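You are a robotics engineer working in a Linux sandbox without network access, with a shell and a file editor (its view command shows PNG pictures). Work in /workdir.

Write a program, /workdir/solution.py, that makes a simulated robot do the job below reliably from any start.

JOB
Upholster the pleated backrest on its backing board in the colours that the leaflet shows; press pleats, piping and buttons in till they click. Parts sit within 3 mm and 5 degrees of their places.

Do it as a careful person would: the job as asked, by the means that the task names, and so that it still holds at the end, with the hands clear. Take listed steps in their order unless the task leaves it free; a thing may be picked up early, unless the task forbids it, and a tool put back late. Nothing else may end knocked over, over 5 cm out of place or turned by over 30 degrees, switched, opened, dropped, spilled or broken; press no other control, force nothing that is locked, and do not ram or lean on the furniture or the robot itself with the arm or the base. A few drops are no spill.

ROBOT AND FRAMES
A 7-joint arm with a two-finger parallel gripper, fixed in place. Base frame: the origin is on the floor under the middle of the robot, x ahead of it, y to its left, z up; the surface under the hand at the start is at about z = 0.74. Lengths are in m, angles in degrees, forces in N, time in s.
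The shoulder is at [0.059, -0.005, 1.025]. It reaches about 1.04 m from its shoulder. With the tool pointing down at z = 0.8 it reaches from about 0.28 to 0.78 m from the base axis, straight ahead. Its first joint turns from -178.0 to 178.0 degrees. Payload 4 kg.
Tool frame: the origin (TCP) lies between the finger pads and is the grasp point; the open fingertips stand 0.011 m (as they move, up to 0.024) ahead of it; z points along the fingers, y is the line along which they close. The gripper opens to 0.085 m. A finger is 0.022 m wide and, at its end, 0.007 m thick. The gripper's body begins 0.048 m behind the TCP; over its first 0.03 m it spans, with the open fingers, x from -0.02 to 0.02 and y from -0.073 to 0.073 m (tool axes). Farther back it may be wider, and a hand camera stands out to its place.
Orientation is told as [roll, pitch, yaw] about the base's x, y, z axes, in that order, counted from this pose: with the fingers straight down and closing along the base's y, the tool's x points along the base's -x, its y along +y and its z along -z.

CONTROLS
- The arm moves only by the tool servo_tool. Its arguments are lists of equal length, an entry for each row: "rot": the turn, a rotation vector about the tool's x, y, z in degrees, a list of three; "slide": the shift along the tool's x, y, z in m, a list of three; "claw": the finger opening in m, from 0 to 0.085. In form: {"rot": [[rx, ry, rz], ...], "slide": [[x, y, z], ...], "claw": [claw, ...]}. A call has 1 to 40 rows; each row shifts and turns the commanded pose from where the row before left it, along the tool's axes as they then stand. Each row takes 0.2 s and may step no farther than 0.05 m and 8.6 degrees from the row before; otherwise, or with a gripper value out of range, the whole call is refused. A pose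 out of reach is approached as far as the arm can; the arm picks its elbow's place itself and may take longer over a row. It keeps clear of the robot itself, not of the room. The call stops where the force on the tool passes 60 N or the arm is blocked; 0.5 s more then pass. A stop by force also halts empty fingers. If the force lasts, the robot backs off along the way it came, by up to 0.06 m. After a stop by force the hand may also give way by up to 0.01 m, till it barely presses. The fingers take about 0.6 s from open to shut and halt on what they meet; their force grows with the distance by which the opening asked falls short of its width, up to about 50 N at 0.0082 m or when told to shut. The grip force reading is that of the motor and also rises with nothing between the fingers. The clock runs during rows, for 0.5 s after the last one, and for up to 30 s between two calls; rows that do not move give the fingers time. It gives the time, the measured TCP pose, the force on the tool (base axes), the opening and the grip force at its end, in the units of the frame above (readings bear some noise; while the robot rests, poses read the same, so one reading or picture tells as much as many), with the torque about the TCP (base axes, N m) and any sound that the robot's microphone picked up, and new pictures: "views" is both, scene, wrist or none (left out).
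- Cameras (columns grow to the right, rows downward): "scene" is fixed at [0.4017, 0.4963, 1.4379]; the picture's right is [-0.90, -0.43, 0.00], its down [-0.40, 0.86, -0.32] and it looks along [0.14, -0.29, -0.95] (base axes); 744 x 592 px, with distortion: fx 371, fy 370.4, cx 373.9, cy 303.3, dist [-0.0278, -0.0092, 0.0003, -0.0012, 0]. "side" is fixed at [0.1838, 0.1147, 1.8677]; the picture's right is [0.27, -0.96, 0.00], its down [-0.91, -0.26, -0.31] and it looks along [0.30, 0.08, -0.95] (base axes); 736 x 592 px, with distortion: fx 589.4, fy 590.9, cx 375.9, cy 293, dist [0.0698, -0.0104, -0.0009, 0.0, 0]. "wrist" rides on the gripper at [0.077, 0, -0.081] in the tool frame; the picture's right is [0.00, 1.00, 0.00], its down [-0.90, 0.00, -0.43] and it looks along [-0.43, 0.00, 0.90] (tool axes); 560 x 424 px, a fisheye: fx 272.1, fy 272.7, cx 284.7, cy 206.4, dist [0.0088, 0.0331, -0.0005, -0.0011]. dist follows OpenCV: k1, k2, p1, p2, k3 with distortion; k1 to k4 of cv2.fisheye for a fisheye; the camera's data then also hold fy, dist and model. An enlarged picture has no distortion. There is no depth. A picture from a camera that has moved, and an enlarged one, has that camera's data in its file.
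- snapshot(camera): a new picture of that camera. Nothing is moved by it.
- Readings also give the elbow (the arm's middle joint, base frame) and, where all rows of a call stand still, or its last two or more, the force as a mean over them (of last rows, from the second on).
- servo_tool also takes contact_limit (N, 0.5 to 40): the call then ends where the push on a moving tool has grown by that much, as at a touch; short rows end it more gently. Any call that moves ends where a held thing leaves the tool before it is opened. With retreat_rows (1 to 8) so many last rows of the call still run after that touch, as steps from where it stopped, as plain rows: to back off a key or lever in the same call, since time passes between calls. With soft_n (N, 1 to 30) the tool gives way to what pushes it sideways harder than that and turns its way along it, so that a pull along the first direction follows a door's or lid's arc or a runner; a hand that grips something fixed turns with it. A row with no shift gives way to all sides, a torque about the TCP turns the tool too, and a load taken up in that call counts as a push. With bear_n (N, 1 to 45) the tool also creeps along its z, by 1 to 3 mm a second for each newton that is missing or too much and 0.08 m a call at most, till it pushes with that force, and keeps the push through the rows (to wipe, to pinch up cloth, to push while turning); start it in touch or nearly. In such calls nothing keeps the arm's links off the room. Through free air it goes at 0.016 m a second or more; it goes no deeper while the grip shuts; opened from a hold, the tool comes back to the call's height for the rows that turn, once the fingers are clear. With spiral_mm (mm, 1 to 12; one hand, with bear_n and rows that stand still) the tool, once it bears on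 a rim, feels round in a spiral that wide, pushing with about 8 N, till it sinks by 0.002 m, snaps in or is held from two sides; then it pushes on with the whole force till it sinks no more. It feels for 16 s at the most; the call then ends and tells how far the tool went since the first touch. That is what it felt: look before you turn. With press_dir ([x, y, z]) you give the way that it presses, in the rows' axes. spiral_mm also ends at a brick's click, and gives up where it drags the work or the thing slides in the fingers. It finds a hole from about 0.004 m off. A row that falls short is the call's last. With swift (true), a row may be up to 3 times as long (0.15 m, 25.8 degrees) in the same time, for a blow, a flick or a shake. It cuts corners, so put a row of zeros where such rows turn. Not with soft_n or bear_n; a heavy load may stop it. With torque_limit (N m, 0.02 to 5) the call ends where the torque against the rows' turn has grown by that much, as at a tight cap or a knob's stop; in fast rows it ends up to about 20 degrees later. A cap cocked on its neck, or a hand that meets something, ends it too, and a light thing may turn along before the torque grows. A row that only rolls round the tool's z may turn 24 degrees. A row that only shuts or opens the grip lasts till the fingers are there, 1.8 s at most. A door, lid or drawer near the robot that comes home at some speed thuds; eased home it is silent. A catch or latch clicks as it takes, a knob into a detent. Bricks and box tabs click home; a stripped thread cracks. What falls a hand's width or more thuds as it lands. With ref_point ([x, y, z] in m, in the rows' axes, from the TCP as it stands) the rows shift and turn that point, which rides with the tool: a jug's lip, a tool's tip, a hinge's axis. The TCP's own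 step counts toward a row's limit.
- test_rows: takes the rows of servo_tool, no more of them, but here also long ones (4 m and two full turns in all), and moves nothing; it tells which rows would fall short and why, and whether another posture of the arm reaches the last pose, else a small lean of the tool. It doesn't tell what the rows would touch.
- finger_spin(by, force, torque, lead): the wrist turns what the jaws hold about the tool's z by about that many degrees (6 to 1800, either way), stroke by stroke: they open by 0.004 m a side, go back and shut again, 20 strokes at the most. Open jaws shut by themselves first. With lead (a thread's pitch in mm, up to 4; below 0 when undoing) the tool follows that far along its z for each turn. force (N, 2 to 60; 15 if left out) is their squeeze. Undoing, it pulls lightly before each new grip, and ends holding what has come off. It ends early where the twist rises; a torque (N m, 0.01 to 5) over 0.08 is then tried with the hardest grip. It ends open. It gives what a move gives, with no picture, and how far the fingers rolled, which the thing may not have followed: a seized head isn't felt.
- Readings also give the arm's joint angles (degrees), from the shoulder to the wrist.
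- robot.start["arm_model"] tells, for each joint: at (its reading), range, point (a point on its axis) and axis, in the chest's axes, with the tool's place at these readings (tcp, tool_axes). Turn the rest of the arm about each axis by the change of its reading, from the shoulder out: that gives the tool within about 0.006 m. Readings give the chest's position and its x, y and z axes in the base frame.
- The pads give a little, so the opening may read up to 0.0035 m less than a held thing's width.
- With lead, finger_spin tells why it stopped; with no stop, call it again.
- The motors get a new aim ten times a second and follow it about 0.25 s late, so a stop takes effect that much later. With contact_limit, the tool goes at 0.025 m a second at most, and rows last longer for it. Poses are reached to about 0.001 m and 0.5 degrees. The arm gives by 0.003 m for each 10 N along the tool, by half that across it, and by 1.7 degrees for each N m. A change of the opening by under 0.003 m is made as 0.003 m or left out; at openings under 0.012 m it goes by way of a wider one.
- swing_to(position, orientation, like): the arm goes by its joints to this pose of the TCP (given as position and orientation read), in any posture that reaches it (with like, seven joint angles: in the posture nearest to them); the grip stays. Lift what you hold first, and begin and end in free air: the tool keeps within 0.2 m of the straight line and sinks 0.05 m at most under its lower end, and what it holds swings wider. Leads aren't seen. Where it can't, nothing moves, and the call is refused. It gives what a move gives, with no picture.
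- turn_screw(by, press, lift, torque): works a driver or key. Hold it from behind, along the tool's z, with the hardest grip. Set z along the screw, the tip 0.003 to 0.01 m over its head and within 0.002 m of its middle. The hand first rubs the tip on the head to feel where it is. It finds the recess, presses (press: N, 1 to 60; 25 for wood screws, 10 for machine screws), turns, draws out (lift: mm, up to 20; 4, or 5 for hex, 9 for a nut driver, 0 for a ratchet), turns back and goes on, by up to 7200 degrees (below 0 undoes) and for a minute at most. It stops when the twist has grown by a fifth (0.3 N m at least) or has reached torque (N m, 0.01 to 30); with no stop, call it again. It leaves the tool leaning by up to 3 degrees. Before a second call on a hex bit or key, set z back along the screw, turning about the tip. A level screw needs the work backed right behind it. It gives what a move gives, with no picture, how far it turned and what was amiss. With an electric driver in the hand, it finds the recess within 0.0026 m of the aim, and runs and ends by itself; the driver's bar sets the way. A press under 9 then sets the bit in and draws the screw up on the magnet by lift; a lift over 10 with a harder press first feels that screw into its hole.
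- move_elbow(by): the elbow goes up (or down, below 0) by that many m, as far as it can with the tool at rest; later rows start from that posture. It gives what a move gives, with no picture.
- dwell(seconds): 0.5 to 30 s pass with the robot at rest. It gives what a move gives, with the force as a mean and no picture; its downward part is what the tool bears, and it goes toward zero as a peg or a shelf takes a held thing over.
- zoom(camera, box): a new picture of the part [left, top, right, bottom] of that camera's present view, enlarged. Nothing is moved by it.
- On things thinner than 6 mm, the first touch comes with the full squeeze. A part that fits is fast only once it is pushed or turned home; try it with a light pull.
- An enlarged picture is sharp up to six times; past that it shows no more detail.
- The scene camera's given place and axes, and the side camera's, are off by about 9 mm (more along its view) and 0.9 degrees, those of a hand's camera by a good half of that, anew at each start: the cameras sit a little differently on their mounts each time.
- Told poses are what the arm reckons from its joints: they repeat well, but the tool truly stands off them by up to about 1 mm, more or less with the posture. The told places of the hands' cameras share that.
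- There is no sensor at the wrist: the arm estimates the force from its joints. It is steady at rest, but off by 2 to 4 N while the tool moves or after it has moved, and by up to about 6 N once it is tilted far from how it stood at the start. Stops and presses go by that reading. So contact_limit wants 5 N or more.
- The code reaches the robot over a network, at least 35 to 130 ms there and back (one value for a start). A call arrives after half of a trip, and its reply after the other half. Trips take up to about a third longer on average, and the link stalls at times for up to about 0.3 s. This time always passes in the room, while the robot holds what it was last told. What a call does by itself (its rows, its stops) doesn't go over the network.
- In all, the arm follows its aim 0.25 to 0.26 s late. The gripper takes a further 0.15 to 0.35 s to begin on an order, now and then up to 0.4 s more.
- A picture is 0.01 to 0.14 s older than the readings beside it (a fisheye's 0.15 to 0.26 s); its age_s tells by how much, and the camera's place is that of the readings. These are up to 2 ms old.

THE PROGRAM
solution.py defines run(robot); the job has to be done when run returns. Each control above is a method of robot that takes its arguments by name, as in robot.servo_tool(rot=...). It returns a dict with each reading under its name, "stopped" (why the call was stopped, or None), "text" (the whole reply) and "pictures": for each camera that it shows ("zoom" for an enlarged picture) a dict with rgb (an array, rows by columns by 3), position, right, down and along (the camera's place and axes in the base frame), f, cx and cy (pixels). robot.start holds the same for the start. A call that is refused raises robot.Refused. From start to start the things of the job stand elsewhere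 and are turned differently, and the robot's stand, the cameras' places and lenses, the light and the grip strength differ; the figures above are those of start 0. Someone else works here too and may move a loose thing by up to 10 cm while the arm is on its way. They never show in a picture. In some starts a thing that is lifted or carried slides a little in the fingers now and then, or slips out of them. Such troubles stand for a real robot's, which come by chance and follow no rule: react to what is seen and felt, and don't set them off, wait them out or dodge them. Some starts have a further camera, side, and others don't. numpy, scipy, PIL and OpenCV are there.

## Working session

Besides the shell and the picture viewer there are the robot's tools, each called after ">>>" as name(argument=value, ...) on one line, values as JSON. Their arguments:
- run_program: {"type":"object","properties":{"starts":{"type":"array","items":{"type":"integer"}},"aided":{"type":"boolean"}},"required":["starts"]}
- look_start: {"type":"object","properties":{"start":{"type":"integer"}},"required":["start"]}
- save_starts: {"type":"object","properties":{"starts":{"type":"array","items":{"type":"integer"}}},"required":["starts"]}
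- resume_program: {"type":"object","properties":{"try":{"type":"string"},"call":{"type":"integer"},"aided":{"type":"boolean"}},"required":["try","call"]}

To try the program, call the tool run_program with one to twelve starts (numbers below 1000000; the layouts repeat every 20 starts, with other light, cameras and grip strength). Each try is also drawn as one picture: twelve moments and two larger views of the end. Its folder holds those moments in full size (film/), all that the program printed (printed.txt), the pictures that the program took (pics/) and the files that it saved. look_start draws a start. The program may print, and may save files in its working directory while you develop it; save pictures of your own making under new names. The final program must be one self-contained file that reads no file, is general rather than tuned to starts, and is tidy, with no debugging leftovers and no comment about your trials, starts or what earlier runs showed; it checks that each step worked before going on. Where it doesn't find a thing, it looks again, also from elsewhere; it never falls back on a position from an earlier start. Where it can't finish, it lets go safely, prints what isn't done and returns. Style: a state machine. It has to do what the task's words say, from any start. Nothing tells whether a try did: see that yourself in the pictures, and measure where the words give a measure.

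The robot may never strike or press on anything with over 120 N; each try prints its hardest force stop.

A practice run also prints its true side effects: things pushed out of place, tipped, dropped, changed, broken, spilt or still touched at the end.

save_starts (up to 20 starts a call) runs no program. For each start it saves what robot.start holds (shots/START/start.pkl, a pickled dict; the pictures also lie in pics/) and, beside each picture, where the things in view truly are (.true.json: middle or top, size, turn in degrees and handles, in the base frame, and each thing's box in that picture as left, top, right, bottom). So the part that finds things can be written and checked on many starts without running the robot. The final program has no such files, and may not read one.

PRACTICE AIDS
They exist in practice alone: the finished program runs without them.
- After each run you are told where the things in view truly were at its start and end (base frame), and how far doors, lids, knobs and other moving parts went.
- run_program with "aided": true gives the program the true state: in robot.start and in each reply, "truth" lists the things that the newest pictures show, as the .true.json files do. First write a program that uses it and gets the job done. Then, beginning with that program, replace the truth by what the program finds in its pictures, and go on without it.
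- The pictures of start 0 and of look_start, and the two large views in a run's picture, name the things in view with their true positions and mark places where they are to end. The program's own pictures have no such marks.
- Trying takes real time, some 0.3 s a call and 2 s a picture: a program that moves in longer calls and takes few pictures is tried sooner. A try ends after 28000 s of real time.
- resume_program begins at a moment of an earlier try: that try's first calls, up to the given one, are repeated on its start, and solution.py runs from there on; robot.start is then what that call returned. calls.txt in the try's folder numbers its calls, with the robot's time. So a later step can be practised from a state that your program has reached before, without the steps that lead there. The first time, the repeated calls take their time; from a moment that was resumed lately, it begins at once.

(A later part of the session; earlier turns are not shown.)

```bash
cd /workdir; cat src/a_geometry.py src/b_arm.py src/c_view.py
```

```text
"""Upholsters the pleated backrest: pleats, piping, bolsters and buttons, in the leaflet's order."""
import copy
import functools
import heapq
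import itertools

import cv2
import numpy as np
from scipy import ndimage
from scipy.optimize import least_squares
from scipy.spatial import ConvexHull
from scipy.spatial.transform import Rotation

# ---------------------------------------------------------------------------------------------
# Geometry.  Lengths are in m and angles in degrees; a pose is a 4 x 4 matrix in the base frame.
# ---------------------------------------------------------------------------------------------

X, Y, Z = np.eye(3)
TOOL_DOWN = np.diag([-1.0, 1.0, -1.0])


def unit(v):
    return np.asarray(v, float) / (np.linalg.norm(v) + 1e-12)


def pose(position=(0, 0, 0), axes=np.eye(3)):
    result = np.eye(4)
    result[:3, :3], result[:3, 3] = axes, position
    return result


def shift(*by):
    return pose(np.ravel(by))


def turn(axis, degrees):
    return pose(axes=cv2.Rodrigues(unit(axis) * np.radians(degrees))[0])


def turn_about(point, axis, degrees):
    return shift(point) @ turn(axis, degrees) @ shift(np.negative(point))


def raised(frame, by):
    return shift(0, 0, by) @ frame


def nudge(step):
    """The pose made of a shift step[:3] and a rotation vector step[3:] in radians."""
    return pose(step[:3], Rotation.from_rotvec(step[3:6]).as_matrix())


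def inverse(frame):
    return pose(-frame[:3, :3].T @ frame[:3, 3], frame[:3, :3].T)


def apply(frame, points):
    return np.asarray(points, float) @ frame[:3, :3].T + frame[:3, 3]


def rotation_between(a, b):
    """The rotation vector, in a's axes and in radians, that turns pose a into pose b."""
    return Rotation.from_matrix(a[:3, :3].T @ b[:3, :3]).as_rotvec()


def apart(a, b):
    """How far apart two poses are, a turn counting as the shift that it gives 0.1 m away."""
    return np.linalg.norm(a[:3, 3] - b[:3, 3]) + 0.07 * np.linalg.norm(a[:3, :3] - b[:3, :3])


def angle_between(a, b):
    return np.degrees(np.arccos(np.clip(unit(a) @ unit(b), -1, 1)))


def heading(v):
    return np.degrees(np.arctan2(v[1], v[0]))


def blend(a, b, share):
    axes = a[:3, :3] @ Rotation.from_rotvec(share * rotation_between(a, b)).as_matrix()
    return pose(a[:3, 3] + share * (b[:3, 3] - a[:3, 3]), axes)


def frame_from(position, x, z):
    """The pose at position whose z axis is z and whose x axis lies nearest to x."""
    z = unit(z)
    x = unit(x - z * np.dot(x, z))
    return pose(position, np.column_stack([x, np.cross(z, x), z]))


def grid(*ranges):
    return np.stack(np.meshgrid(*ranges, indexing="ij"), -1)


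def skin(corners, step):
    """Points, at most step apart, on the faces of a solid with these 2 x 2 x 2 corners."""
    points = np.reshape(corners, (2, 2, 2, 3))
    for axis in range(3):
        first, last = np.take(points, [0], axis), np.take(points, [1], axis)
        count = int(np.ceil(np.linalg.norm(last - first, axis=-1).max() / step)) + 1
        points = first + np.linspace(0, 1, count).reshape([-1 if k == axis else 1 for k in range(4)]) * (last - first)
    outside = np.ones(points.shape[:3], bool)
    outside[1:-1, 1:-1, 1:-1] = False
    return points[outside]


class Trouble(Exception):
    """A step did not work out; the text says which."""


# ---------------------------------------------------------------------------------------------
# The arm
# ---------------------------------------------------------------------------------------------

ROW_SHIFT, ROW_TURN, MOST_ROWS = 0.045, 8.0, 40
WRIST_TO_TCP, ARM_LENGTH = 0.309, 0.728
OPEN = 0.085
POST, POST_ROOM = np.array([-0.04, 0.17]), 0.1  # the post on the robot's own stand, and the arm's berth around it


def tip_reach(opening):
    """How far the fingertips stand ahead of the TCP at this opening."""
    return np.sqrt(0.0575 ** 2 - (opening / 2 - 0.0057) ** 2) - 0.0335


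def finger_pieces(opening):
    """The corners of convex pieces, in the tool's frame, that make up the fingers and the palm."""
    inner, tip = opening / 2, tip_reach(opening)
    sections = [(tip, 0.011, inner, inner + 0.0075), (tip - 0.012, 0.011, inner, inner + 0.009),
                (tip - 0.036, 0.0135, inner, inner + 0.026), (tip - 0.046, 0.0195, inner, inner + 0.032),
                (-0.05, 0.02, 0.0, max(inner + 0.032, 0.056)), (-0.078, 0.02, 0.0, max(inner + 0.03, 0.062))]
    return [np.array([[x, side * y, z] for z, half, near, far in pair for x in (-half, half) for y in (near, far)])
            for pair in zip(sections, sections[1:]) for side in (-1, 1)]


class Kinematics:
    """The arm's model, used to tell beforehand which poses and paths it can take."""

    def __init__(self, start):
        model, chest = start["arm_model"], np.array(start["chest position"])
        self.zero, self.range = np.radians(model["at"]), np.radians(model["range"])
        self.points = np.array(model["point"]) + chest
        self.axes = np.array([unit(axis) for axis in model["axis"]])
        self.cross = np.array([np.cross(axis, -np.eye(3)) for axis in self.axes])
        self.tool = pose(np.array(model["tcp"]) + chest, np.array(model["tool_axes"]).T)
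        self.shoulder = self.points[1] * [1, 0, 1]

    def forward(self, joints):
        """The tool's pose, and a point on each joint's axis with its direction."""
        angle = (joints - self.zero)[:, None, None]
        turns = np.eye(3) + np.sin(angle) * self.cross + (1 - np.cos(angle)) * self.cross @ self.cross
        axes, origin, points, directions = np.eye(3), np.zeros(3), [], []
        for point, axis, step in zip(self.points, self.axes, turns):
            points.append(axes @ point + origin)
            directions.append(axes @ axis)
            axes = axes @ step
            origin = points[-1] - axes @ point
        return pose(origin, axes) @ self.tool, np.array(points), np.array(directions)

    def follow(self, goal, joints, steps=12, tidy=True):
        """Joint angles near these that reach goal, or None.  Unless tidy, they are found as the robot
        finds them in rows: by the least motion, which lets the elbow swing out."""
        low, high = self.range[:, 0] + 0.04, self.range[:, 1] - 0.04
        for count in range(steps):
            tool, points, axes = self.forward(joints)
            miss = np.r_[goal[:3, 3] - tool[:3, 3], 0.3 * tool[:3, :3] @ rotation_between(tool, goal)]
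            if np.linalg.norm(miss) < 0.001 and count >= steps // 4:
                return joints
            jacobian = np.vstack([np.cross(axes, tool[:3, 3] - points).T, 0.3 * axes.T])
            solver = jacobian.T @ np.linalg.inv(jacobian @ jacobian.T + 1e-4 * np.eye(6))
            wish = np.maximum(0, low + 0.4 - joints) - np.maximum(0, joints - high + 0.4)
            wish[2] -= 0.15 * joints[2] * tidy
            step = solver @ miss + (wish - solver @ jacobian @ wish) * (count < 0.7 * steps)
            joints = np.clip(joints + step / max(1, np.abs(step).max() / 0.3), low, high)
        return None

    def elbow(self, joints):
        return self.forward(joints)[1][3]

    def crowding(self, joints):
        """How far the arm has come into the berth around the post; below zero outside it."""
        points = self.forward(joints)[1][:, :2]
        return POST_ROOM - np.linalg.norm(np.linspace(points[1:5], points[2:6], 5) - POST, axis=-1).min()

    def strain(self, joints):
        """Zero for an easy posture.  It grows as the elbow swings out, a joint nears its stop, the wrist
        straightens or the arm nears the post."""
        room = np.minimum(joints - self.range[:, 0], self.range[:, 1] - joints)
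        return (abs(joints[2]) + 4 * np.maximum(0, 0.4 - room).sum() + 3 * max(0, 0.55 - joints[5])
                + 50 * max(0, self.crowding(joints) + 0.02))

    def in_reach(self, goal, spare=0.0):
        return 0.27 < np.linalg.norm(goal[:3, 3] - WRIST_TO_TCP * goal[:3, 2] - self.shoulder) < ARM_LENGTH - spare

    def can_land(self, goal):
        return self.in_reach(goal, 0.004) and self.in_reach(raised(goal, 0.05), 0.002)

    def posture(self, goal):
        """The easiest joint angles that reach goal, or None."""
        if not self.in_reach(goal):
            return None
        wrist = goal[:3, 3] - WRIST_TO_TCP * goal[:3, 2] - self.shoulder
        seed = np.array([np.arctan2(wrist[1], wrist[0]), 0.7, 0, 1.4, 0, 1.0, 0])
        roll = rotation_between(self.forward(seed)[0], goal)[2]
        roll *= np.sign(self.axes[6] @ self.tool[:3, 2])
        rolls = [roll] if abs(roll) < 1.8 else [2.3, -2.3]
        found = [self.follow(goal, np.r_[seed[:6], last], 40) for last in rolls]
        return min((joints for joints in found if joints is not None), key=self.strain, default=None)

    def track(self, path, joints, tidy=True):
        """The postures along a path of poses, or None where the arm cannot follow it."""
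        postures = []
        for goal in path:
            reached = self.follow(goal, joints, tidy=tidy)
            if reached is None or np.abs(reached - joints).max() > 0.9:
                return None
            joints = reached
            postures.append(joints)
        return postures


def line(start, goal, step=ROW_SHIFT):
    """Poses from start (left out) to goal, close enough for one row each."""
    rows = max(np.linalg.norm(goal[:3, 3] - start[:3, 3]) / step,
               np.degrees(np.linalg.norm(rotation_between(start, goal))) / ROW_TURN)
    rows = max(1, int(np.ceil(rows)))
    return [blend(start, goal, (row + 1) / rows) for row in range(rows)]


def sweep(start, goal, corners, long_way):
    """Poses from start over the corners to goal, spinning about the vertical one way or the other."""
    twist = Rotation.from_matrix(goal[:3, :3] @ start[:3, :3].T).as_quat()
    spin = (np.degrees(2 * np.arctan2(twist[2], twist[3])) + 180) % 360 - 180
    spin -= 360 * np.sign(spin) * long_way
    leant = turn(Z, -spin) @ goal
    stops = np.array([start[:3, 3], *corners, goal[:3, 3]])
    length = np.r_[0, np.cumsum(np.linalg.norm(np.diff(stops, axis=0), axis=1) + 1e-9)]
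    angle = np.hypot(spin, np.degrees(np.linalg.norm(rotation_between(start, leant))))
    rows = int(np.ceil(max(length[-1] / ROW_SHIFT, angle / ROW_TURN)))
    return [pose([np.interp(share * length[-1], length, axis) for axis in stops.T],
                 (turn(Z, share * spin) @ blend(start, leant, share))[:3, :3])
            for share in np.linspace(0, 1, rows + 1)[1:]]


class Arm:
    """Sends motions to the robot and keeps its latest readings.  The robot counts each row from the pose
    that it was last told, which is reckoned here as aim and kept in step with the readings."""

    def __init__(self, robot):
        self.robot, self.model, self.claw = robot, Kinematics(robot.start), OPEN
        self.snaps, self.failed = 0, []
        self.read(robot.start)
        self.aim = self.tool

    def read(self, reply):
        lean = Rotation.from_euler("xyz", reply["orientation"], degrees=True).as_matrix()
        self.tool = pose(reply["position"], lean @ TOOL_DOWN)
        self.joints = np.radians(reply["joint angles"])
        self.gap, self.force = reply["finger_gap"], np.array(reply["wrist_force"])
        self.stopped = reply["stopped"]
        self.snaps += "snap" in reply["text"]
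        trace(self, reply)  # DEV

    def run(self, path, claw=None, rest=0, **options):
        """Follows a path of poses, then stands still for so many rows.  False if it was stopped."""
        self.claw = self.claw if claw is None else float(np.clip(claw, 0, OPEN))
        path = list(path) + [path[-1]] * rest
        while path:
            rows, path = path[:MOST_ROWS], path[MOST_ROWS:]
            steps = [inverse(a) @ b for a, b in zip([self.aim] + rows, rows)]
            if np.linalg.norm(steps[0][:3, 3]) > 0.049 or np.linalg.norm(rotation_between(self.aim, rows[0])) > 0.148:
                path = line(self.aim, rows[0]) + rows[1:] + path
                continue
            self.read(self.robot.servo_tool(
                rot=[np.degrees(rotation_between(np.eye(4), step)).round(4).tolist() for step in steps],
                slide=[step[:3, 3].round(6).tolist() for step in steps], claw=[self.claw] * len(steps), **options))
            told = min(rows, key=self.miss) if self.stopped else rows[-1]
            note("   e", ((self.tool[:3, 3] - told[:3, 3]) * 1000).round(1), np.degrees(rotation_between(told, self.tool)).round(1))  # DEV
            self.aim = blend(told, self.tool, 1 if np.linalg.norm(rotation_between(told, self.tool)) > 0.035 else 0.15)
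            astray = self.stopped or np.linalg.norm(self.tool[:3, 3] - told[:3, 3]) > 0.002
            self.aim[:3, 3] = blend(told, self.tool, 1 if astray else 0.3)[:3, 3]
            if self.stopped:
                return False
        return True

    def move(self, goal, claw=None, rest=0, step=ROW_SHIFT, **options):
        return self.run(line(self.aim, goal, step), claw, rest, **options)

    def step(self, by, **options):
        return self.move(shift(by) @ self.aim, **options)

    def fly(self, path, claw=None):
        """Follows a path through free air in legs, raising the elbow wherever it swings far out or to the post."""
        while path:
            postures = self.model.track(path, self.joints, tidy=False) or []
            awkward = [row for row, joints in enumerate(postures)
                       if abs(joints[2]) > (0.2 if self.model.crowding(joints) > -0.03 else 1)]
            rows = max(2, min(awkward, default=len(path)))
            leg, path = path[:rows], path[rows:]
            if not self.run(leg, claw, rest=0 if path else 2):
                return False
            self.raise_elbow(0.001 if path else 0.012)
        return True

    def raise_elbow(self, least):
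        """Raises the elbow to its easy place, if that is at least so much higher."""
        easy = self.model.follow(self.model.forward(self.joints)[0], self.joints, 160)
        by = 0 if easy is None else (self.model.elbow(easy) - self.model.elbow(self.joints))[2]
        if by > least:
            note("   elbow", by, np.degrees(easy))  # DEV
            self.read(self.robot.move_elbow(by=float(by)))

    def feel(self, goal, limit=6, slack=0.002):
        """Moves gently to goal, or till something is touched.  The force is only estimated, so a touch
        with more than slack to go is put to the proof with a firmer one."""
        if not self.move(goal, step=0.005, contact_limit=limit) and self.miss(goal) > slack:
            self.move(goal, step=0.005, contact_limit=limit + 3)

    def set_fingers(self, opening):
        self.run([self.aim], opening)

    def bear(self, force, rows=5, **options):
        self.run([self.aim] * rows, bear_n=force, press_dir=(-self.aim[2, :3]).round(4).tolist(), **options)

    def swing(self, goal, joints):
        lean = Rotation.from_matrix(goal[:3, :3] @ TOOL_DOWN).as_euler("xyz", degrees=True)
        try:
            self.read(self.robot.swing_to(position=goal[:3, 3].tolist(), orientation=lean.tolist(),
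                                          like=np.degrees(joints).tolist()))
        except self.robot.Refused:
            return False
        self.aim = self.tool
        return not self.stopped

    def miss(self, goal):
        return apart(self.tool, goal)

    def reluctance(self, tool):
        """A cost for poses like those at which the hand has failed before."""
        return sum(1.5 * np.exp(-(apart(tool, failed) / 0.03) ** 2) for failed in self.failed)


# ---------------------------------------------------------------------------------------------
# Pictures
# ---------------------------------------------------------------------------------------------

CAMERA_ON_TOOL = frame_from([0.077, 0, -0.081], Y, [-0.43, 0, 0.903])


class View:
    """One picture with its camera; for the hand camera also the tool's pose and the finger gap."""

    def __init__(self, picture, tool=None, gap=None):
        self.rgb = np.asarray(picture["rgb"], np.float32)
        self.told = pose(picture["position"] if tool is None else (tool @ CAMERA_ON_TOOL)[:3, 3],
                         np.column_stack([picture[k] for k in ("right", "down", "along")]))
        self.focal = np.array([picture["f"], picture.get("fy", picture["f"])])
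        self.centre = np.array([picture["cx"], picture["cy"]])
        self.lens = np.r_[picture.get("dist", []), np.zeros(5)][:5]
        self.fisheye = picture.get("model") == "fisheye"
        self.tool, self.gap, self.camera = tool, gap, self.told
        self.layers = {}

    def remount(self, mount):
        """Corrects the hand camera's place by its mounting error, a pose in the tool's frame."""
        self.camera = self.tool @ mount @ inverse(self.tool) @ self.told

    def project(self, points):
        """Pixel (column, row) of each point; far outside the picture for points that it cannot show."""
        seen = (np.asarray(points, float) - self.camera[:3, 3]) @ self.camera[:3, :3]
        k, off = self.lens, np.hypot(seen[..., 0], seen[..., 1]) + 1e-12
        angle = np.arctan2(off, seen[..., 2])
        if self.fisheye:
            a2 = angle ** 2
            radius = angle * (1 + a2 * (k[0] + a2 * (k[1] + a2 * (k[2] + a2 * k[3]))))
        else:
            radius = np.tan(np.minimum(angle, 1.0))
            radius = radius * (1 + k[0] * radius ** 2 + k[1] * radius ** 4)
        pixels = seen[..., :2] * (radius / off)[..., None] * self.focal + self.centre
        return np.where((angle < (1.15 if self.fisheye else 1.0))[..., None], pixels, -1e4)

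    def sample(self, layer, points, outside=0.0):
        """The values of a per-pixel layer where these points (rows x columns x 3) are seen."""
        pixels = self.project(points).astype(np.float32)
        return cv2.remap(layer, pixels, None, cv2.INTER_LINEAR, borderValue=[outside] * 4)

    def shows(self, points, border=2):
        pixels = self.project(points)
        return np.all((pixels > border) & (pixels < np.array(self.rgb.shape[1::-1]) - border), -1)

    def cover(self, clouds, grow):
        """A layer that is 1 wherever one of these convex clouds of points is seen, grown by some pixels."""
        layer = np.zeros(self.rgb.shape[:2], np.uint8)
        for cloud in clouds:
            pixels = self.project(cloud)
            pixels = pixels[np.abs(pixels).max(1) < 5000]
            if len(pixels) > 2:
                cv2.fillConvexPoly(layer, cv2.convexHull(pixels.round().astype(np.int32)), 1)
        return np.float32(cv2.dilate(layer, disc(grow)))

    def classify(self, tint, table=None):
        """Makes a layer for each colour, from the table's tint, and one for what the hand leaves in sight.
        Off the table, given as points on it, only what is brighter than the floor counts as white."""
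        rgb = cv2.GaussianBlur(self.rgb, (0, 0), 0.7)
        red, blue = np.moveaxis(np.float32(chroma(rgb) - tint), -1, 0)
        light, lit = rgb[..., 1], ramp(rgb.max(-1), 18, 32)
        green = ramp(np.hypot(red, blue), 0.14, 0.08) * lit
        wood = ramp(red, 0.2, 0.32) * ramp(blue, 0, -0.08) * ramp(red, 0.95, 0.75) * lit
        known = light[green + wood > 0.8]
        level = np.percentile(known, 60) if len(known) > 0.02 * light.size else 130
        plain = np.maximum(ramp(np.hypot(red - 0.22, blue - 0.1), 0.16, 0.08), ramp(rgb.min(-1), 215, 240))
        white = ramp(light / level, 0.55, 0.95)
        if table is not None:
            off = self.cover([table], 0) + green == 0
            floor = np.percentile(light[off], 85) if off.sum() > 500 else level
            white = np.where(off, ramp(light / floor, 1.03, 1.18), white)
        hand = self.cover([apply(self.tool, piece) for piece in finger_pieces(self.gap)], self.focal[0] / 90)
        self.layers = {
            "green": green, "wood": wood,
            "white": np.float32(plain * white),
            "grey": plain * ramp(light / level, 0.25, 0.45) * ramp(light / level, 1.45, 1.25),
            "blue": ramp(blue, 0.22, 0.42) * ramp(red, -0.45, -0.25) * lit,
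            "teal": ramp(red, -0.12, -0.42) * ramp(blue, 0, 0.1) * lit,
            "red": ramp(red, 0.5, 0.85) * ramp(blue, -0.2, -0.05) * lit,
            "sight": (1 - hand) * np.float32(ndimage.maximum_filter(self.rgb.max(-1), 5) > 6)}

    def admit_shade(self):
        """Lets steps in brightness count as edges too, for things in the hand's shadow."""
        self.layers["light"] = 1.5 * np.log(cv2.GaussianBlur(self.rgb, (0, 0), 1).mean(-1) + 15)


def ramp(values, zero, one):
    return np.clip((values - zero) / (one - zero), 0, 1)


def disc(radius):
    return cv2.getStructuringElement(cv2.MORPH_ELLIPSE, (2 * int(radius) + 1,) * 2)


def plane(frame, xs, ys, z=0.0):
    """A raster of points in the frame's plane at height z."""
    return apply(frame, grid(xs, ys, [z])[:, :, 0])


def chroma(rgb):
    """The logarithms of red over green and blue over green, which shade leaves much as they are."""
    logs = np.log(rgb + 5)
    return logs[..., ::2] - logs[..., 1:2]


def commonest(colours, red_range, blue_range):
    """The commonest chroma within these ranges, or None if there is hardly any."""
    counts, reds, blues = np.histogram2d(*colours.T, bins=40, range=[red_range, blue_range])
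    if counts.sum() < 0.01 * len(colours) + 1:
        return None
    i, j = np.unravel_index(ndimage.gaussian_filter(counts, 1.5).argmax(), counts.shape)
    near = np.linalg.norm(colours - [reds[i], blues[j]], axis=1) < 0.06
    return np.median(colours[near], 0)


def table_chroma(views):
    pixels = np.concatenate([cv2.blur(view.rgb, (3, 3))[::3, ::3].reshape(-1, 3) for view in views])
    return commonest(chroma(pixels[pixels[:, 1] > 60]), (-0.45, -0.1), (-0.3, 0.03))
```

```bash
cd /workdir; cat src/e_things.py src/f_find.py src/g_relief.py
```

```text
# ---------------------------------------------------------------------------------------------
# The things on the bench.  A part's z axis is its upright as it sits on the board; a long
# part's x axis runs along it; a button's origin is the middle of its head's rim.
# ---------------------------------------------------------------------------------------------

class Piece:
    """A convex piece of one colour."""

    def __init__(self, colour, points):
        self.colour, self.points = colour, np.reshape(points, (-1, 3))
        self.low, self.high = self.points.min(0), self.points.max(0)


def block(colour, size, centre=(0, 0, 0), rounding=0.0):
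    octant = np.array([unit(step) for step in itertools.product(range(5), repeat=3) if sum(step) == 4])
    corner = np.array(size) / 2 - rounding + rounding * (octant if rounding else octant[:1])
    return Piece(colour, [corner * signs + centre for signs in itertools.product((-1, 1), repeat=3)])


def lathe(colour, *rings):
    angles = np.radians(np.arange(0, 360, 12))
    return Piece(colour, [[[radius * np.cos(a), radius * np.sin(a), z] for a in angles] for radius, z in rings])


@functools.lru_cache(None)
def shape_of(kind, colour):
    if kind == "pleat":
        return [block(colour, (0.14, 0.046, 0.03), (0, 0, 0.003), 0.011), block(None, (0.136, 0.042, 0.006), (0, 0, -0.015))]
    if kind == "bolster":
        return [block(colour, (0.3, 0.05, 0.034), (0, 0, 0.003), 0.011), block(None, (0.296, 0.046, 0.006), (0, 0, -0.017))]
    if kind == "strip":
        return [block(colour, (0.134, 0.013, 0.013), (0, 0, 0.01), 0.004), block("grey", (0.134, 0.008, 0.02), (0, 0, -0.0065))]
    if kind == "button":
        return [lathe(colour, (0.011, -0.004), (0.011, 0.003), (0.0085, 0.006), (0.004, 0.0077)),
                lathe("white", (0.003, -0.004), (0.003, -0.049), (0.0015, -0.052))]
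    if kind == "holder":
        return [block(colour, (0.124, 0.068, 0.05))]
    if kind == "rack":
        return [block(colour, (0.328, 0.068, 0.006))] + [
            block(None, (0.14, 0.0145, 0.005), (x, y, 0.0055)) for x in (-0.086, 0.086) for y in (-0.022, 0.022)]
    if kind == "leaflet":
        return [Piece(colour, skin([[[[x, y, z] for x in xs] for y in (-0.235, 0.235)]
                                    for z, xs in ((0, (0, 0.34)), (0.29, (0.165, 0.175)))], 0.03))]
    return [block(colour, (*2 * BOARD_HALF, 0.012), (0, 0, -0.006)), block(None, (0.14, 0.26, 0.005), (0, 0, 0.0025))] + [
        block(None, (0.008, 0.008, 0.006), (x, y, 0.003)) for x in (-0.098, 0.098) for y in (-0.13, 0.13)] + [
        block(None, (0.036, 0.022, 0.018), (x, y, -0.003)) for x in (-0.088, 0.088) for y in (-0.165, 0.165)]


class Thing:
    def __init__(self, kind, colour, frame):
        self.kind, self.colour, self.frame = kind, colour, frame
        self.pieces = shape_of(kind, colour)
        self.half = (self.pieces[0].high - self.pieces[0].low) / 2
        self.points = np.concatenate([skin(grid(*zip(piece.low, piece.high)), 0.012) for piece in self.pieces])

    def at(self, frame):
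        moved = copy.copy(self)
        moved.frame = frame
        return moved

    def clouds(self):
        return [apply(self.frame, piece.points) for piece in self.pieces]

    def heights(self):
        """The heights of its lowest and its highest point."""
        z = np.concatenate(self.clouds())[:, 2]
        return z.min(), z.max()

    def resting_on(self, level):
        return self.at(raised(self.frame, level - self.heights()[0]))

    def spans(self, point, margin):
        """Whether the point lies over or under the main piece, or within the margin of that."""
        rim = cv2.convexHull(np.float32(self.clouds()[0][:, :2]))
        return cv2.pointPolygonTest(rim, (float(point[0]), float(point[1])), True) > -margin

    def like(self, other):
        return (self.kind, self.colour) == (other.kind, other.colour)

    @property
    def centre(self):
        return self.frame[:3, 3]


def outlines(view, thing, count=48):
    """For each coloured piece: its colour, points on its outline in this view, and their outward directions."""
    eye = view.camera[:3, 3]
    screen = inverse(frame_from(eye, view.camera[:3, 0], thing.centre - eye))
    result, front = [], None
    for piece, cloud in zip(thing.pieces, thing.clouds()):
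        seen = apply(screen, cloud)
        if piece.colour is None or seen[:, 2].min() < 0.005:
            continue
        flat = np.float32(seen[:, :2] / seen[:, 2:])
        ring = cv2.convexHull(flat, returnPoints=False).ravel()
        ring = np.r_[ring, ring[0]]
        length = np.r_[0, np.cumsum(np.linalg.norm(np.diff(cloud[ring], axis=0), axis=1) ** 0.8)]
        marks = (np.arange(count) + 0.5) / count * length[-1]
        points = np.column_stack([np.interp(marks, length, axis) for axis in cloud[ring].T])
        along = np.diff(cloud[ring], axis=0)[np.searchsorted(length, marks) - 1]
        outward = np.cross(along, points - eye)
        outward /= np.linalg.norm(outward, axis=1, keepdims=True) + 1e-12
        if front is None:
            front, shown = flat[ring], np.ones(count, bool)
        else:
            seen = apply(screen, points)
            shown = np.array([cv2.pointPolygonTest(front, (float(x / z), float(y / z)), True) * z < -0.001
                              for x, y, z in seen])
        result.append((piece.colour, points[shown], outward[shown]))
    return result


def drops(profiles):
    """By how much each row falls from three samples to the next three."""
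    total = np.pad(np.cumsum(profiles, 1), ((0, 0), (1, 0)))
    return (2 * total[:, 3:-3] - total[:, :-6] - total[:, 6:]) / 3


def find_edges(view, thing, reach):
    """Rows of: an outline point, its outward direction, how far out the picture's edge lies, that
    edge's clarity from 0 to 1, and a pixel's size there."""
    rows = [np.zeros((0, 9))]
    for colour, points, outward in outlines(view, thing):
        pixel = np.linalg.norm(points - view.camera[:3, 3], axis=1) / view.focal[0]
        if len(points):
            width = max(0.001, 1.6 * pixel.mean(), reach / 5)
            half = int(np.ceil(3 * reach / width)) + 1
            steps = (np.arange(-half - 3, half + 3) + 0.5) * width / 3
            across = points[:, None] + outward[:, None] * steps[:, None]
            drop = drops(view.sample(view.layers[colour], across))
            if "light" in view.layers:
                drop = np.maximum(drop, np.tanh(np.abs(drops(view.sample(view.layers["light"], across)))))
            sight = view.sample(view.layers["sight"], across)
            drop *= ndimage.minimum_filter1d(sight, 8, 1)[:, 3:-2] > 0.9
            offsets = np.arange(-half, half + 1) * width / 3
            best = np.argmax((drop * np.exp(-0.7 * (offsets / reach) ** 2))[:, 1:-1], 1) + 1
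            before, peak, after = (drop[np.arange(len(best)), best + k] for k in (-1, 0, 1))
            fine = np.clip((after - before) / (2 * np.maximum(2 * peak - before - after, 0.02)), -1, 1)
            found = np.column_stack([points, outward, offsets[best] + fine * width / 3, np.clip(peak, 0, 1), pixel])
            rows.append(found[sight[:, half:half + 6].min(1) > 0.9])
    return np.concatenate(rows)


def support(view, thing):
    """For each outline point in sight, from 0 to 1, how well the picture bears it out."""
    offset, clarity, pixel = find_edges(view, thing, 0.003)[:, 6:].T
    return ramp(clarity, 0.15, 0.5) * ramp(np.abs(offset) / (0.0008 + pixel), 1.6, 0.8)


def fit(views, thing, spread, axes=np.eye(3), reach=0.01):
    """The thing moved so that its outline lies on the edges in these views.  spread tells how far
    it may plausibly be off, along (mm) and about (degrees) the three given axes."""
    spread = np.r_[np.array(spread[:3]) / 1000, np.radians(spread[3:])]
    anchor, step, fitted = pose(thing.centre, axes), np.zeros(6), thing
    for within in np.maximum(reach * np.array([1, 1, 0.6, 0.35, 0.2, 0.1, 0.1]), 0.002):
        edges = np.concatenate([find_edges(view, fitted, within) for view in views])
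        points, outward, (offset, clarity, pixel) = edges[:, :3], edges[:, 3:6], edges[:, 6:].T
        slopes = np.hstack([outward @ axes, np.cross(points - fitted.centre, outward) @ axes])
        change = np.zeros(6)
        for tolerance in (within, within / 2, within / 4):
            weight = clarity ** 2 / (0.0005 + pixel) ** 2 / (1 + ((offset - slopes @ change) / (tolerance + pixel / 2)) ** 2) ** 2
            change = np.linalg.solve(slopes.T * weight @ slopes + np.diag(spread ** -2),
                                     slopes.T * weight @ offset - step / spread ** 2)
        step += change
        fitted = thing.at(anchor @ nudge(step) @ inverse(anchor) @ thing.frame)
    return fitted


# ---------------------------------------------------------------------------------------------
# Finding things in pictures taken from above
# ---------------------------------------------------------------------------------------------

KIT = [("holder", "wood", 1), ("rack", "wood", 1), ("bolster", "white", 2), ("pleat", "white", 2), ("pleat", "teal", 2),
       ("pleat", "blue", 1), ("strip", "red", 4), ("button", "blue", 6)]
SEEN_AS = {"holder": (0.124, 0.068, 0.048), "rack": (0.324, 0.068, 0.006), "bolster": (0.3, 0.05, 0.028),
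           "pleat": (0.14, 0.046, 0.026), "strip": (0.134, 0.013, 0.015), "button": (0.018, 0.016, 0.013)}
BENCH_X, BENCH_Y = (-0.32, 0.36), (-0.75, 0.7)
PLEAT_TOP, HOLDER_TOP, BOLSTER_TOP = 0.788, 0.790, 0.792


def slant(view, point):
    return angle_between(view.camera[:3, 3] - point, Z)


def views_of(views, point, most=3):
    """The views that show this point best."""
    showing = [view for view in views if view.sample(view.layers["sight"], point[None, None])[0, 0] > 0.5
               and slant(view, point) < 50]
    return sorted(showing, key=lambda view: slant(view, point))[:most]


def on_level(view, point, z):
    """Where the line of sight through point meets the height z."""
    eye = view.camera[:3, 3]
    return eye + (point - eye) * (z - eye[2]) / (point[2] - eye[2])


def patches(view, board, kind, colour, hidden):
    """Places where this view shows a patch of the kind's size and colour: (score, level frame), best first."""
    length, width, height = SEEN_AS[kind]
    cell = 0.002 if width < 0.02 else 0.004
    under = apply(inverse(board), view.camera[:3, 3])
    xs = np.arange(max(BENCH_X[0], under[0] - 0.32), min(BENCH_X[1], under[0] + 0.32), cell)
    ys = np.arange(max(BENCH_Y[0], under[1] - 0.32), min(BENCH_Y[1], under[1] + 0.32), cell)
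    points = plane(board, xs, ys, TABLE_Z + height - BOARD_Z)
    sight = view.sample(view.layers["sight"] * (1 - hidden), points)
    fill = view.sample(view.layers[colour], points) * sight
    half = int((length / 2 + 0.02) / cell)
    around = grid(*[np.arange(-half, half + 1) * cell] * 2)
    step = 90 if kind == "button" else 4 if width / length < 0.25 else 7.5
    scores = []
    for yaw in np.arange(0, 180, step):
        beyond = (np.abs(around @ turn(Z, yaw)[:2, :2]) - [length / 2, width / 2])
        core, near = np.float32(beyond.max(-1) < -0.001), beyond.max(-1) < 0.014
        ends, sides = np.float32(near & (beyond[..., 0] > 0.006)), np.float32(near & (beyond[..., 1] > 0.006))
        kernel = core / core.sum() - 0.6 * sides / sides.sum() - 0.3 * ends / ends.sum()
        scores.append(cv2.filter2D(fill, -1, kernel) + 0.3 * cv2.filter2D(1 - sight, -1, core / core.sum()))
    score, yaws = np.max(scores, 0), np.argmax(scores, 0) * step
    peaks = np.argwhere((score > 0.45) & (score == ndimage.maximum_filter(score, int(max(0.9 * width, 0.014) / cell))))
    found = [(score[i, j], shift(points[i, j]) @ pose(axes=board[:3, :3]) @ turn(Z, yaws[i, j])) for i, j in peaks]
    return sorted(found, key=lambda patch: -patch[0])[:12]


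def shank_headings(views, head):
    """The two likeliest headings of a white shank that lies from this head."""
    angles = np.radians(np.arange(0, 360, 4))
    along = np.column_stack([np.cos(angles), np.sin(angles), 0 * angles])
    spokes = head + along[:, None] * np.arange(0.013, 0.048, 0.002)[:, None]
    aside = 0.006 * np.cross(Z, along)[:, None]
    ridge = sum(np.maximum(0, view.sample(view.layers["white"], spokes) - np.minimum(
        *[view.sample(view.layers["white"], spokes + side * aside) for side in (-1, 1)])).mean(1)
        + np.maximum(0, view.sample(view.layers["white"], spokes) - np.maximum(
            *[view.sample(view.layers["white"], spokes + side * aside) for side in (-1, 1)])).mean(1) for view in views)
    peaks = np.flatnonzero(ridge == ndimage.maximum_filter1d(ridge, 9, mode="wrap"))
    return np.degrees(angles[sorted(peaks, key=lambda k: -ridge[k])[:2]])


def attitudes(kind, views, centre):
    """The ways in which a thing of this kind may rest, as turns from its upright."""
    if kind == "button":
        return [turn(Z, yaw) @ turn(Y, -81) for yaw in shank_headings(views, centre)]
    return [turn(X, roll) for roll in {"strip": (0, 84, -84), "pleat": (0, 90, -90)}.get(kind, (0,))]


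def levels_on(thing):
    return {round(cloud[:, 2].max(), 3) for cloud in thing.clouds()[:2 if thing.colour == "wood" else 1]}


def guesses(view, views, kind, colour, patch, bench):
    """The things that a patch may be, resting on the table or on what is known to lie there."""
    height = SEEN_AS[kind][2]
    levels = {TABLE_Z} | {level for thing in bench.things() if thing.kind != "leaflet" for level in levels_on(thing)
                          if thing.spans(on_level(view, patch[:3, 3], level + height), 0.004)}
    for level in [TABLE_Z] if colour == "wood" else levels:
        centre = on_level(view, patch[:3, 3], level + height)
        if level == TABLE_Z and any(stand.kind == "rack" and stand.spans(centre, -0.003) for stand in bench.stands):
            continue
        for attitude in attitudes(kind, views, centre):
            thing = Thing(kind, colour, shift(centre) @ (np.eye(4) if kind == "button" else pose(axes=patch[:3, :3])) @ attitude)
            thing = thing.resting_on(level)
            seen = thing.clouds()[0].mean(0)
            yield thing.at(shift(on_level(view, centre, seen[2]) - seen) @ thing.frame)
        if kind == "button" and level > PLEAT_TOP:
            yield Thing(kind, colour, shift(on_level(view, centre, level + 0.005)))


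def level_axes(thing):
    return frame_from(thing.centre, thing.frame[:3, 0] + 1e-3 * thing.frame[:3, 2], Z)[:3, :3]


def slide_fit(views, thing, reach=0.008):
    """The thing fitted to the views at much the same height and lean."""
    lying = thing.kind == "button" and thing.frame[2, 2] < 0.9
    return fit(views, thing, (10, 10, 0.3, 0.5, 0.5, 10 if lying else 5), level_axes(thing), reach)


def evidence(views, thing):
    """How many outline points speak for the thing, less those against it; and the share in its best view."""
    marks = [support(view, thing) for view in views]
    return sum((mark - 0.35).sum() for mark in marks), max((mark.sum() / max(len(mark), 30) for mark in marks), default=0)


def best_fit(views, guesses):
    """The guess that fits best, allowed to lean or to lie higher where the views clearly say so."""
    thing = max((slide_fit(views, guess) for guess in guesses),
                key=lambda thing: evidence(views, thing)[0] - 500 * thing.centre[2])
    if len(views) > 1 and thing.colour != "wood":
        spread = (6, 6, 5, 15, 15, 15) if thing.kind == "button" else (10, 10, 5, 12, 4, 5)
        leaning = fit(views, thing, spread, level_axes(thing), 0.006)
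        if evidence(views, leaning)[0] > 1.1 * evidence(views, thing)[0] + 3:
            return leaning
    return thing


def own_share(view, thing, others):
    """How much of the thing's main piece shows its colour in this view and is not one of the others."""
    area = view.cover(thing.clouds()[:1], 0) * view.layers["sight"]
    free = 1 - view.cover([other.clouds()[0] for other in others], 0)
    return (area * free * view.layers[thing.colour]).sum() / (area.sum() + 20)


def find_things(views, bench, kind, colour):
    """The things of this kind and colour that the views show besides the known ones, clearest first."""
    same = [thing for thing in bench.things() if thing.colour == colour or thing.kind == "leaflet"]
    candidates = []
    for view in views:
        hidden = view.cover([thing.clouds()[0] for thing in same], 1)
        candidates += [(score - slant(view, patch[:3, 3]) / 100, view, patch)
                       for score, patch in patches(view, bench.frame, kind, colour, hidden)]
    found = []
    for _, view, patch in sorted(candidates, key=lambda candidate: -candidate[0]):
        taken = view.cover([thing.clouds()[0] for thing in same + [thing for share, thing in found if share > 0.7]], 1)
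        showing = views_of(views, patch[:3, 3])
        if not showing or slant(view, patch[:3, 3]) > 45 or view.sample(taken, patch[None, None, :3, 3])[0, 0] > 0.5:
            continue
        thing = best_fit(showing, guesses(view, showing, kind, colour, patch, bench))
        share = evidence(showing, thing)[1]
        if share > 0.42:
            found.append((share, thing))
    things = []
    for share, thing in sorted(found, key=lambda pair: -pair[0]):
        shares = [own_share(view, thing, things + same) for view in views_of(views, thing.centre)]
        if max(shares, default=0) > 0.55:
            thing.share = share
            things.append(thing)
    return things


# ---------------------------------------------------------------------------------------------
# Room for the hand: the height of everything on the bench, on a raster in the board's frame
# ---------------------------------------------------------------------------------------------

CELL, COARSE = 0.001, 5
ORIGIN = np.array([BENCH_X[0], BENCH_Y[0]])
RASTER = (round((BENCH_X[1] - BENCH_X[0]) / CELL), round((BENCH_Y[1] - BENCH_Y[0]) / CELL))
BODY_MARGIN, UNSEEN_HEIGHT = 0.009, 0.08
HAND_BODY = np.concatenate([skin(grid(*box), 0.018) for box in (
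    ((0.062, 0.1), (-0.018, 0.018), (-0.118, -0.078)), ((-0.055, -0.02), (-0.017, 0.017), (-0.135, -0.09)),
    ((0.04, 0.092), (-0.045, 0.045), (-0.17, -0.15)), ((-0.036, 0.036), (-0.05, 0.05), (-0.13, -0.08)))]
    + [lathe(None, *[(0.047, z) for z in np.arange(-0.37, -0.12, 0.03)]).points[::3]])


@functools.lru_cache(100)
def finger_points(millimetres):
    """Points on the fingers and the palm, in the tool's frame, at this opening."""
    return np.concatenate([skin(piece, 0.006 if number < 4 else 0.011) for number, piece in enumerate(finger_pieces(millimetres / 1000))])


def top_of(cloud):
    """The raster window that a convex cloud covers, and its heights there."""
    cells = (cloud[:, :2] - ORIGIN) / CELL
    low = np.clip(np.floor(cells.min(0)), 0, np.array(RASTER) - 1).astype(int)
    high = np.clip(np.ceil(cells.max(0)) + 1, low + 1, RASTER).astype(int)
    flat = np.float32(grid(*map(np.arange, low, high)) * CELL + ORIGIN)
    inside = np.zeros(flat.shape[:2], np.uint8)
    cv2.fillConvexPoly(inside, cv2.convexHull((cells - low)[:, ::-1].round().astype(np.int32)), 1)
    heights = np.full(inside.shape, cloud[:, 2].max(), np.float32)
    for a, b, c, d in np.unique(ConvexHull(cloud).equations.round(5), axis=0):
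        if c > 0.2:
            heights = np.minimum(heights, -(a * flat[..., 0] + b * flat[..., 1] + d) / c)
    return np.s_[low[0]:high[0], low[1]:high[1]], np.float32((heights + BOARD_Z) * inside)


@functools.lru_cache(256)
def tops_of(thing, board):
    return [top_of(apply(inverse(board.frame), cloud)) for cloud in thing.clouds()]


class Relief:
    """The heights of the ground and of these things."""

    def __init__(self, board, ground, things):
        self.board, self.from_base, self.grown = board, inverse(board.frame), {0: ground.copy()}
        for thing in things:
            for window, heights in tops_of(thing, board):
                np.maximum(self.grown[0][window], heights, out=self.grown[0][window])

    def only(self, thing):
        return Relief(self.board, np.zeros(RASTER, np.float32), [thing])

    def under(self, points, margin=0.0):
        """The greatest height within the margin around each point."""
        radius = round(margin / CELL)
        if radius not in self.grown:
            self.grown[radius] = cv2.dilate(self.grown[0], disc(radius))
        cells = ((apply(self.from_base, points)[..., :2] - ORIGIN) / CELL + 0.5).astype(int)
        return self.grown[radius][np.clip(cells[..., 0], 0, RASTER[0] - 1), np.clip(cells[..., 1], 0, RASTER[1] - 1)]

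    def overlap(self, frames, points, margin):
        """How far each frame has to rise for these points, which ride on it, to be clear."""
        frames = np.asarray(frames)
        placed = points @ np.swapaxes(frames[..., :3, :3], -1, -2) + frames[..., None, :3, 3]
        return (self.under(placed, margin) - placed[..., 2]).max(-1)

    def rise(self, tools, opening, margin):
        """How far each tool pose has to rise for the hand to be clear."""
        return np.maximum(self.overlap(tools, finger_points(round(1000 * opening)), margin),
                          self.overlap(tools, HAND_BODY, BODY_MARGIN) + 0.003)


def coarse_plane(board, z):
    return plane(board, *[ORIGIN[k] + CELL * (np.arange(0, RASTER[k], COARSE) + COARSE // 2) for k in (0, 1)], z - BOARD_Z)


def table_top(views, board):
    """Which cells of the coarse raster lie on the table."""
    points = coarse_plane(board, TABLE_Z)
    green = np.max([view.sample(view.layers["green"] * view.layers["sight"], points) for view in views], 0) > 0.6
    cells = np.argwhere(ndimage.binary_opening(green, iterations=2))
    return cv2.fillConvexPoly(np.zeros(green.shape, np.uint8), cv2.convexHull(np.int32(cells[:, ::-1])), 1) > 0


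def least_height(views, feet, heights):
    """The height to which columns may be cut down and still fill their outline in the views."""
    def area(view, cap):
        pixels = view.project(np.r_[feet, feet + np.minimum(heights, cap)[:, None] * Z])
        return cv2.contourArea(cv2.convexHull(np.float32(pixels)))

    showing = [view for view in views if view.shows(feet).all()]
    caps = [cap for cap in np.unique(heights) if all(area(view, cap) >= 0.98 * area(view, 1) for view in showing)]
    return caps[0] + 0.01 if len(showing) > 1 else heights.max()


def ground_of(views, board, table, things):
    """The heights of the table and of whatever stands on it besides these things, carved from the views."""
    free = [np.maximum(view.layers["green"], view.cover([c for thing in things for c in thing.clouds()], 3)) for view in views]
    solid, heights = ndimage.binary_erosion(table, iterations=2), np.zeros(table.shape)
    for level in np.arange(0.005, 0.16, 0.01):
        points = coarse_plane(board, TABLE_Z + level)
        sights = [view.sample(view.layers["sight"], points) > 0.9 for view in views]
        for view, layer, sight in zip(views, free, sights):
            solid &= ~(sight & (view.sample(layer, points) > 0.8))
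        solid &= np.any(sights, 0) | (level < UNSEEN_HEIGHT) | (heights > UNSEEN_HEIGHT)
        solid = ndimage.binary_opening(solid, np.ones((2, 2)))
        heights[solid] = level + 0.01
    labels, count = ndimage.label(heights)
    for blob in (labels == label + 1 for label in range(count)):
        heights[blob] = np.minimum(heights[blob], least_height(views, coarse_plane(board, TABLE_Z)[blob], heights[blob]))
    return np.kron(np.float32(TABLE_Z + heights), np.ones((COARSE, COARSE), np.float32))


class Bench:
    """What is known of the bench: fixed things, loose parts, parts in their places, and the ground."""

    def __init__(self, frame):
        self.frame, self.board = frame, Thing("board", "wood", frame)
        self.leaflet = Thing("leaflet", None, frame @ shift(0.153, 0, TABLE_Z - BOARD_Z))
        self.stands, self.loose, self.placed = [], [], []
        self.table, self.ground = None, np.full(RASTER, TABLE_Z + UNSEEN_HEIGHT, np.float32)
        self.reliefs = {}

    def things(self):
        return [self.board, self.leaflet] + self.stands + self.loose + self.placed

    def take_stock(self, views):
        """Finds the stands and the loose parts in these views, and carves the ground from what is left."""
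        self.stands, self.loose, self.reliefs = [], [], {}
        self.ground = np.full(RASTER, TABLE_Z, np.float32)
        for kind, colour, count in KIT:
            count -= sum((part.kind, part.colour) == (kind, colour) for part in self.placed)
            if count:
                (self.stands if colour == "wood" else self.loose).extend(find_things(views, self, kind, colour)[:count])
        self.ground, self.reliefs = ground_of(views, self.frame, self.table, self.things()), {}

    def edge_room(self, points):
        """How far inside the table's edge each point lies; below zero outside it."""
        room = (ndimage.distance_transform_edt(self.table) - ndimage.distance_transform_edt(~self.table)) * COARSE * CELL
        cells = ((apply(inverse(self.frame), points)[..., :2] - ORIGIN) / (CELL * COARSE)).astype(int)
        return room[tuple(np.moveaxis(np.clip(cells, 0, np.array(room.shape) - 1), -1, 0))]

    def relief(self, *without):
        things = tuple(thing for thing in self.things() if thing not in without)
        if things not in self.reliefs:
            self.reliefs = dict(list(self.reliefs.items())[-3:])
            self.reliefs[things] = Relief(self.board, self.ground, things)
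        return self.reliefs[things]
```

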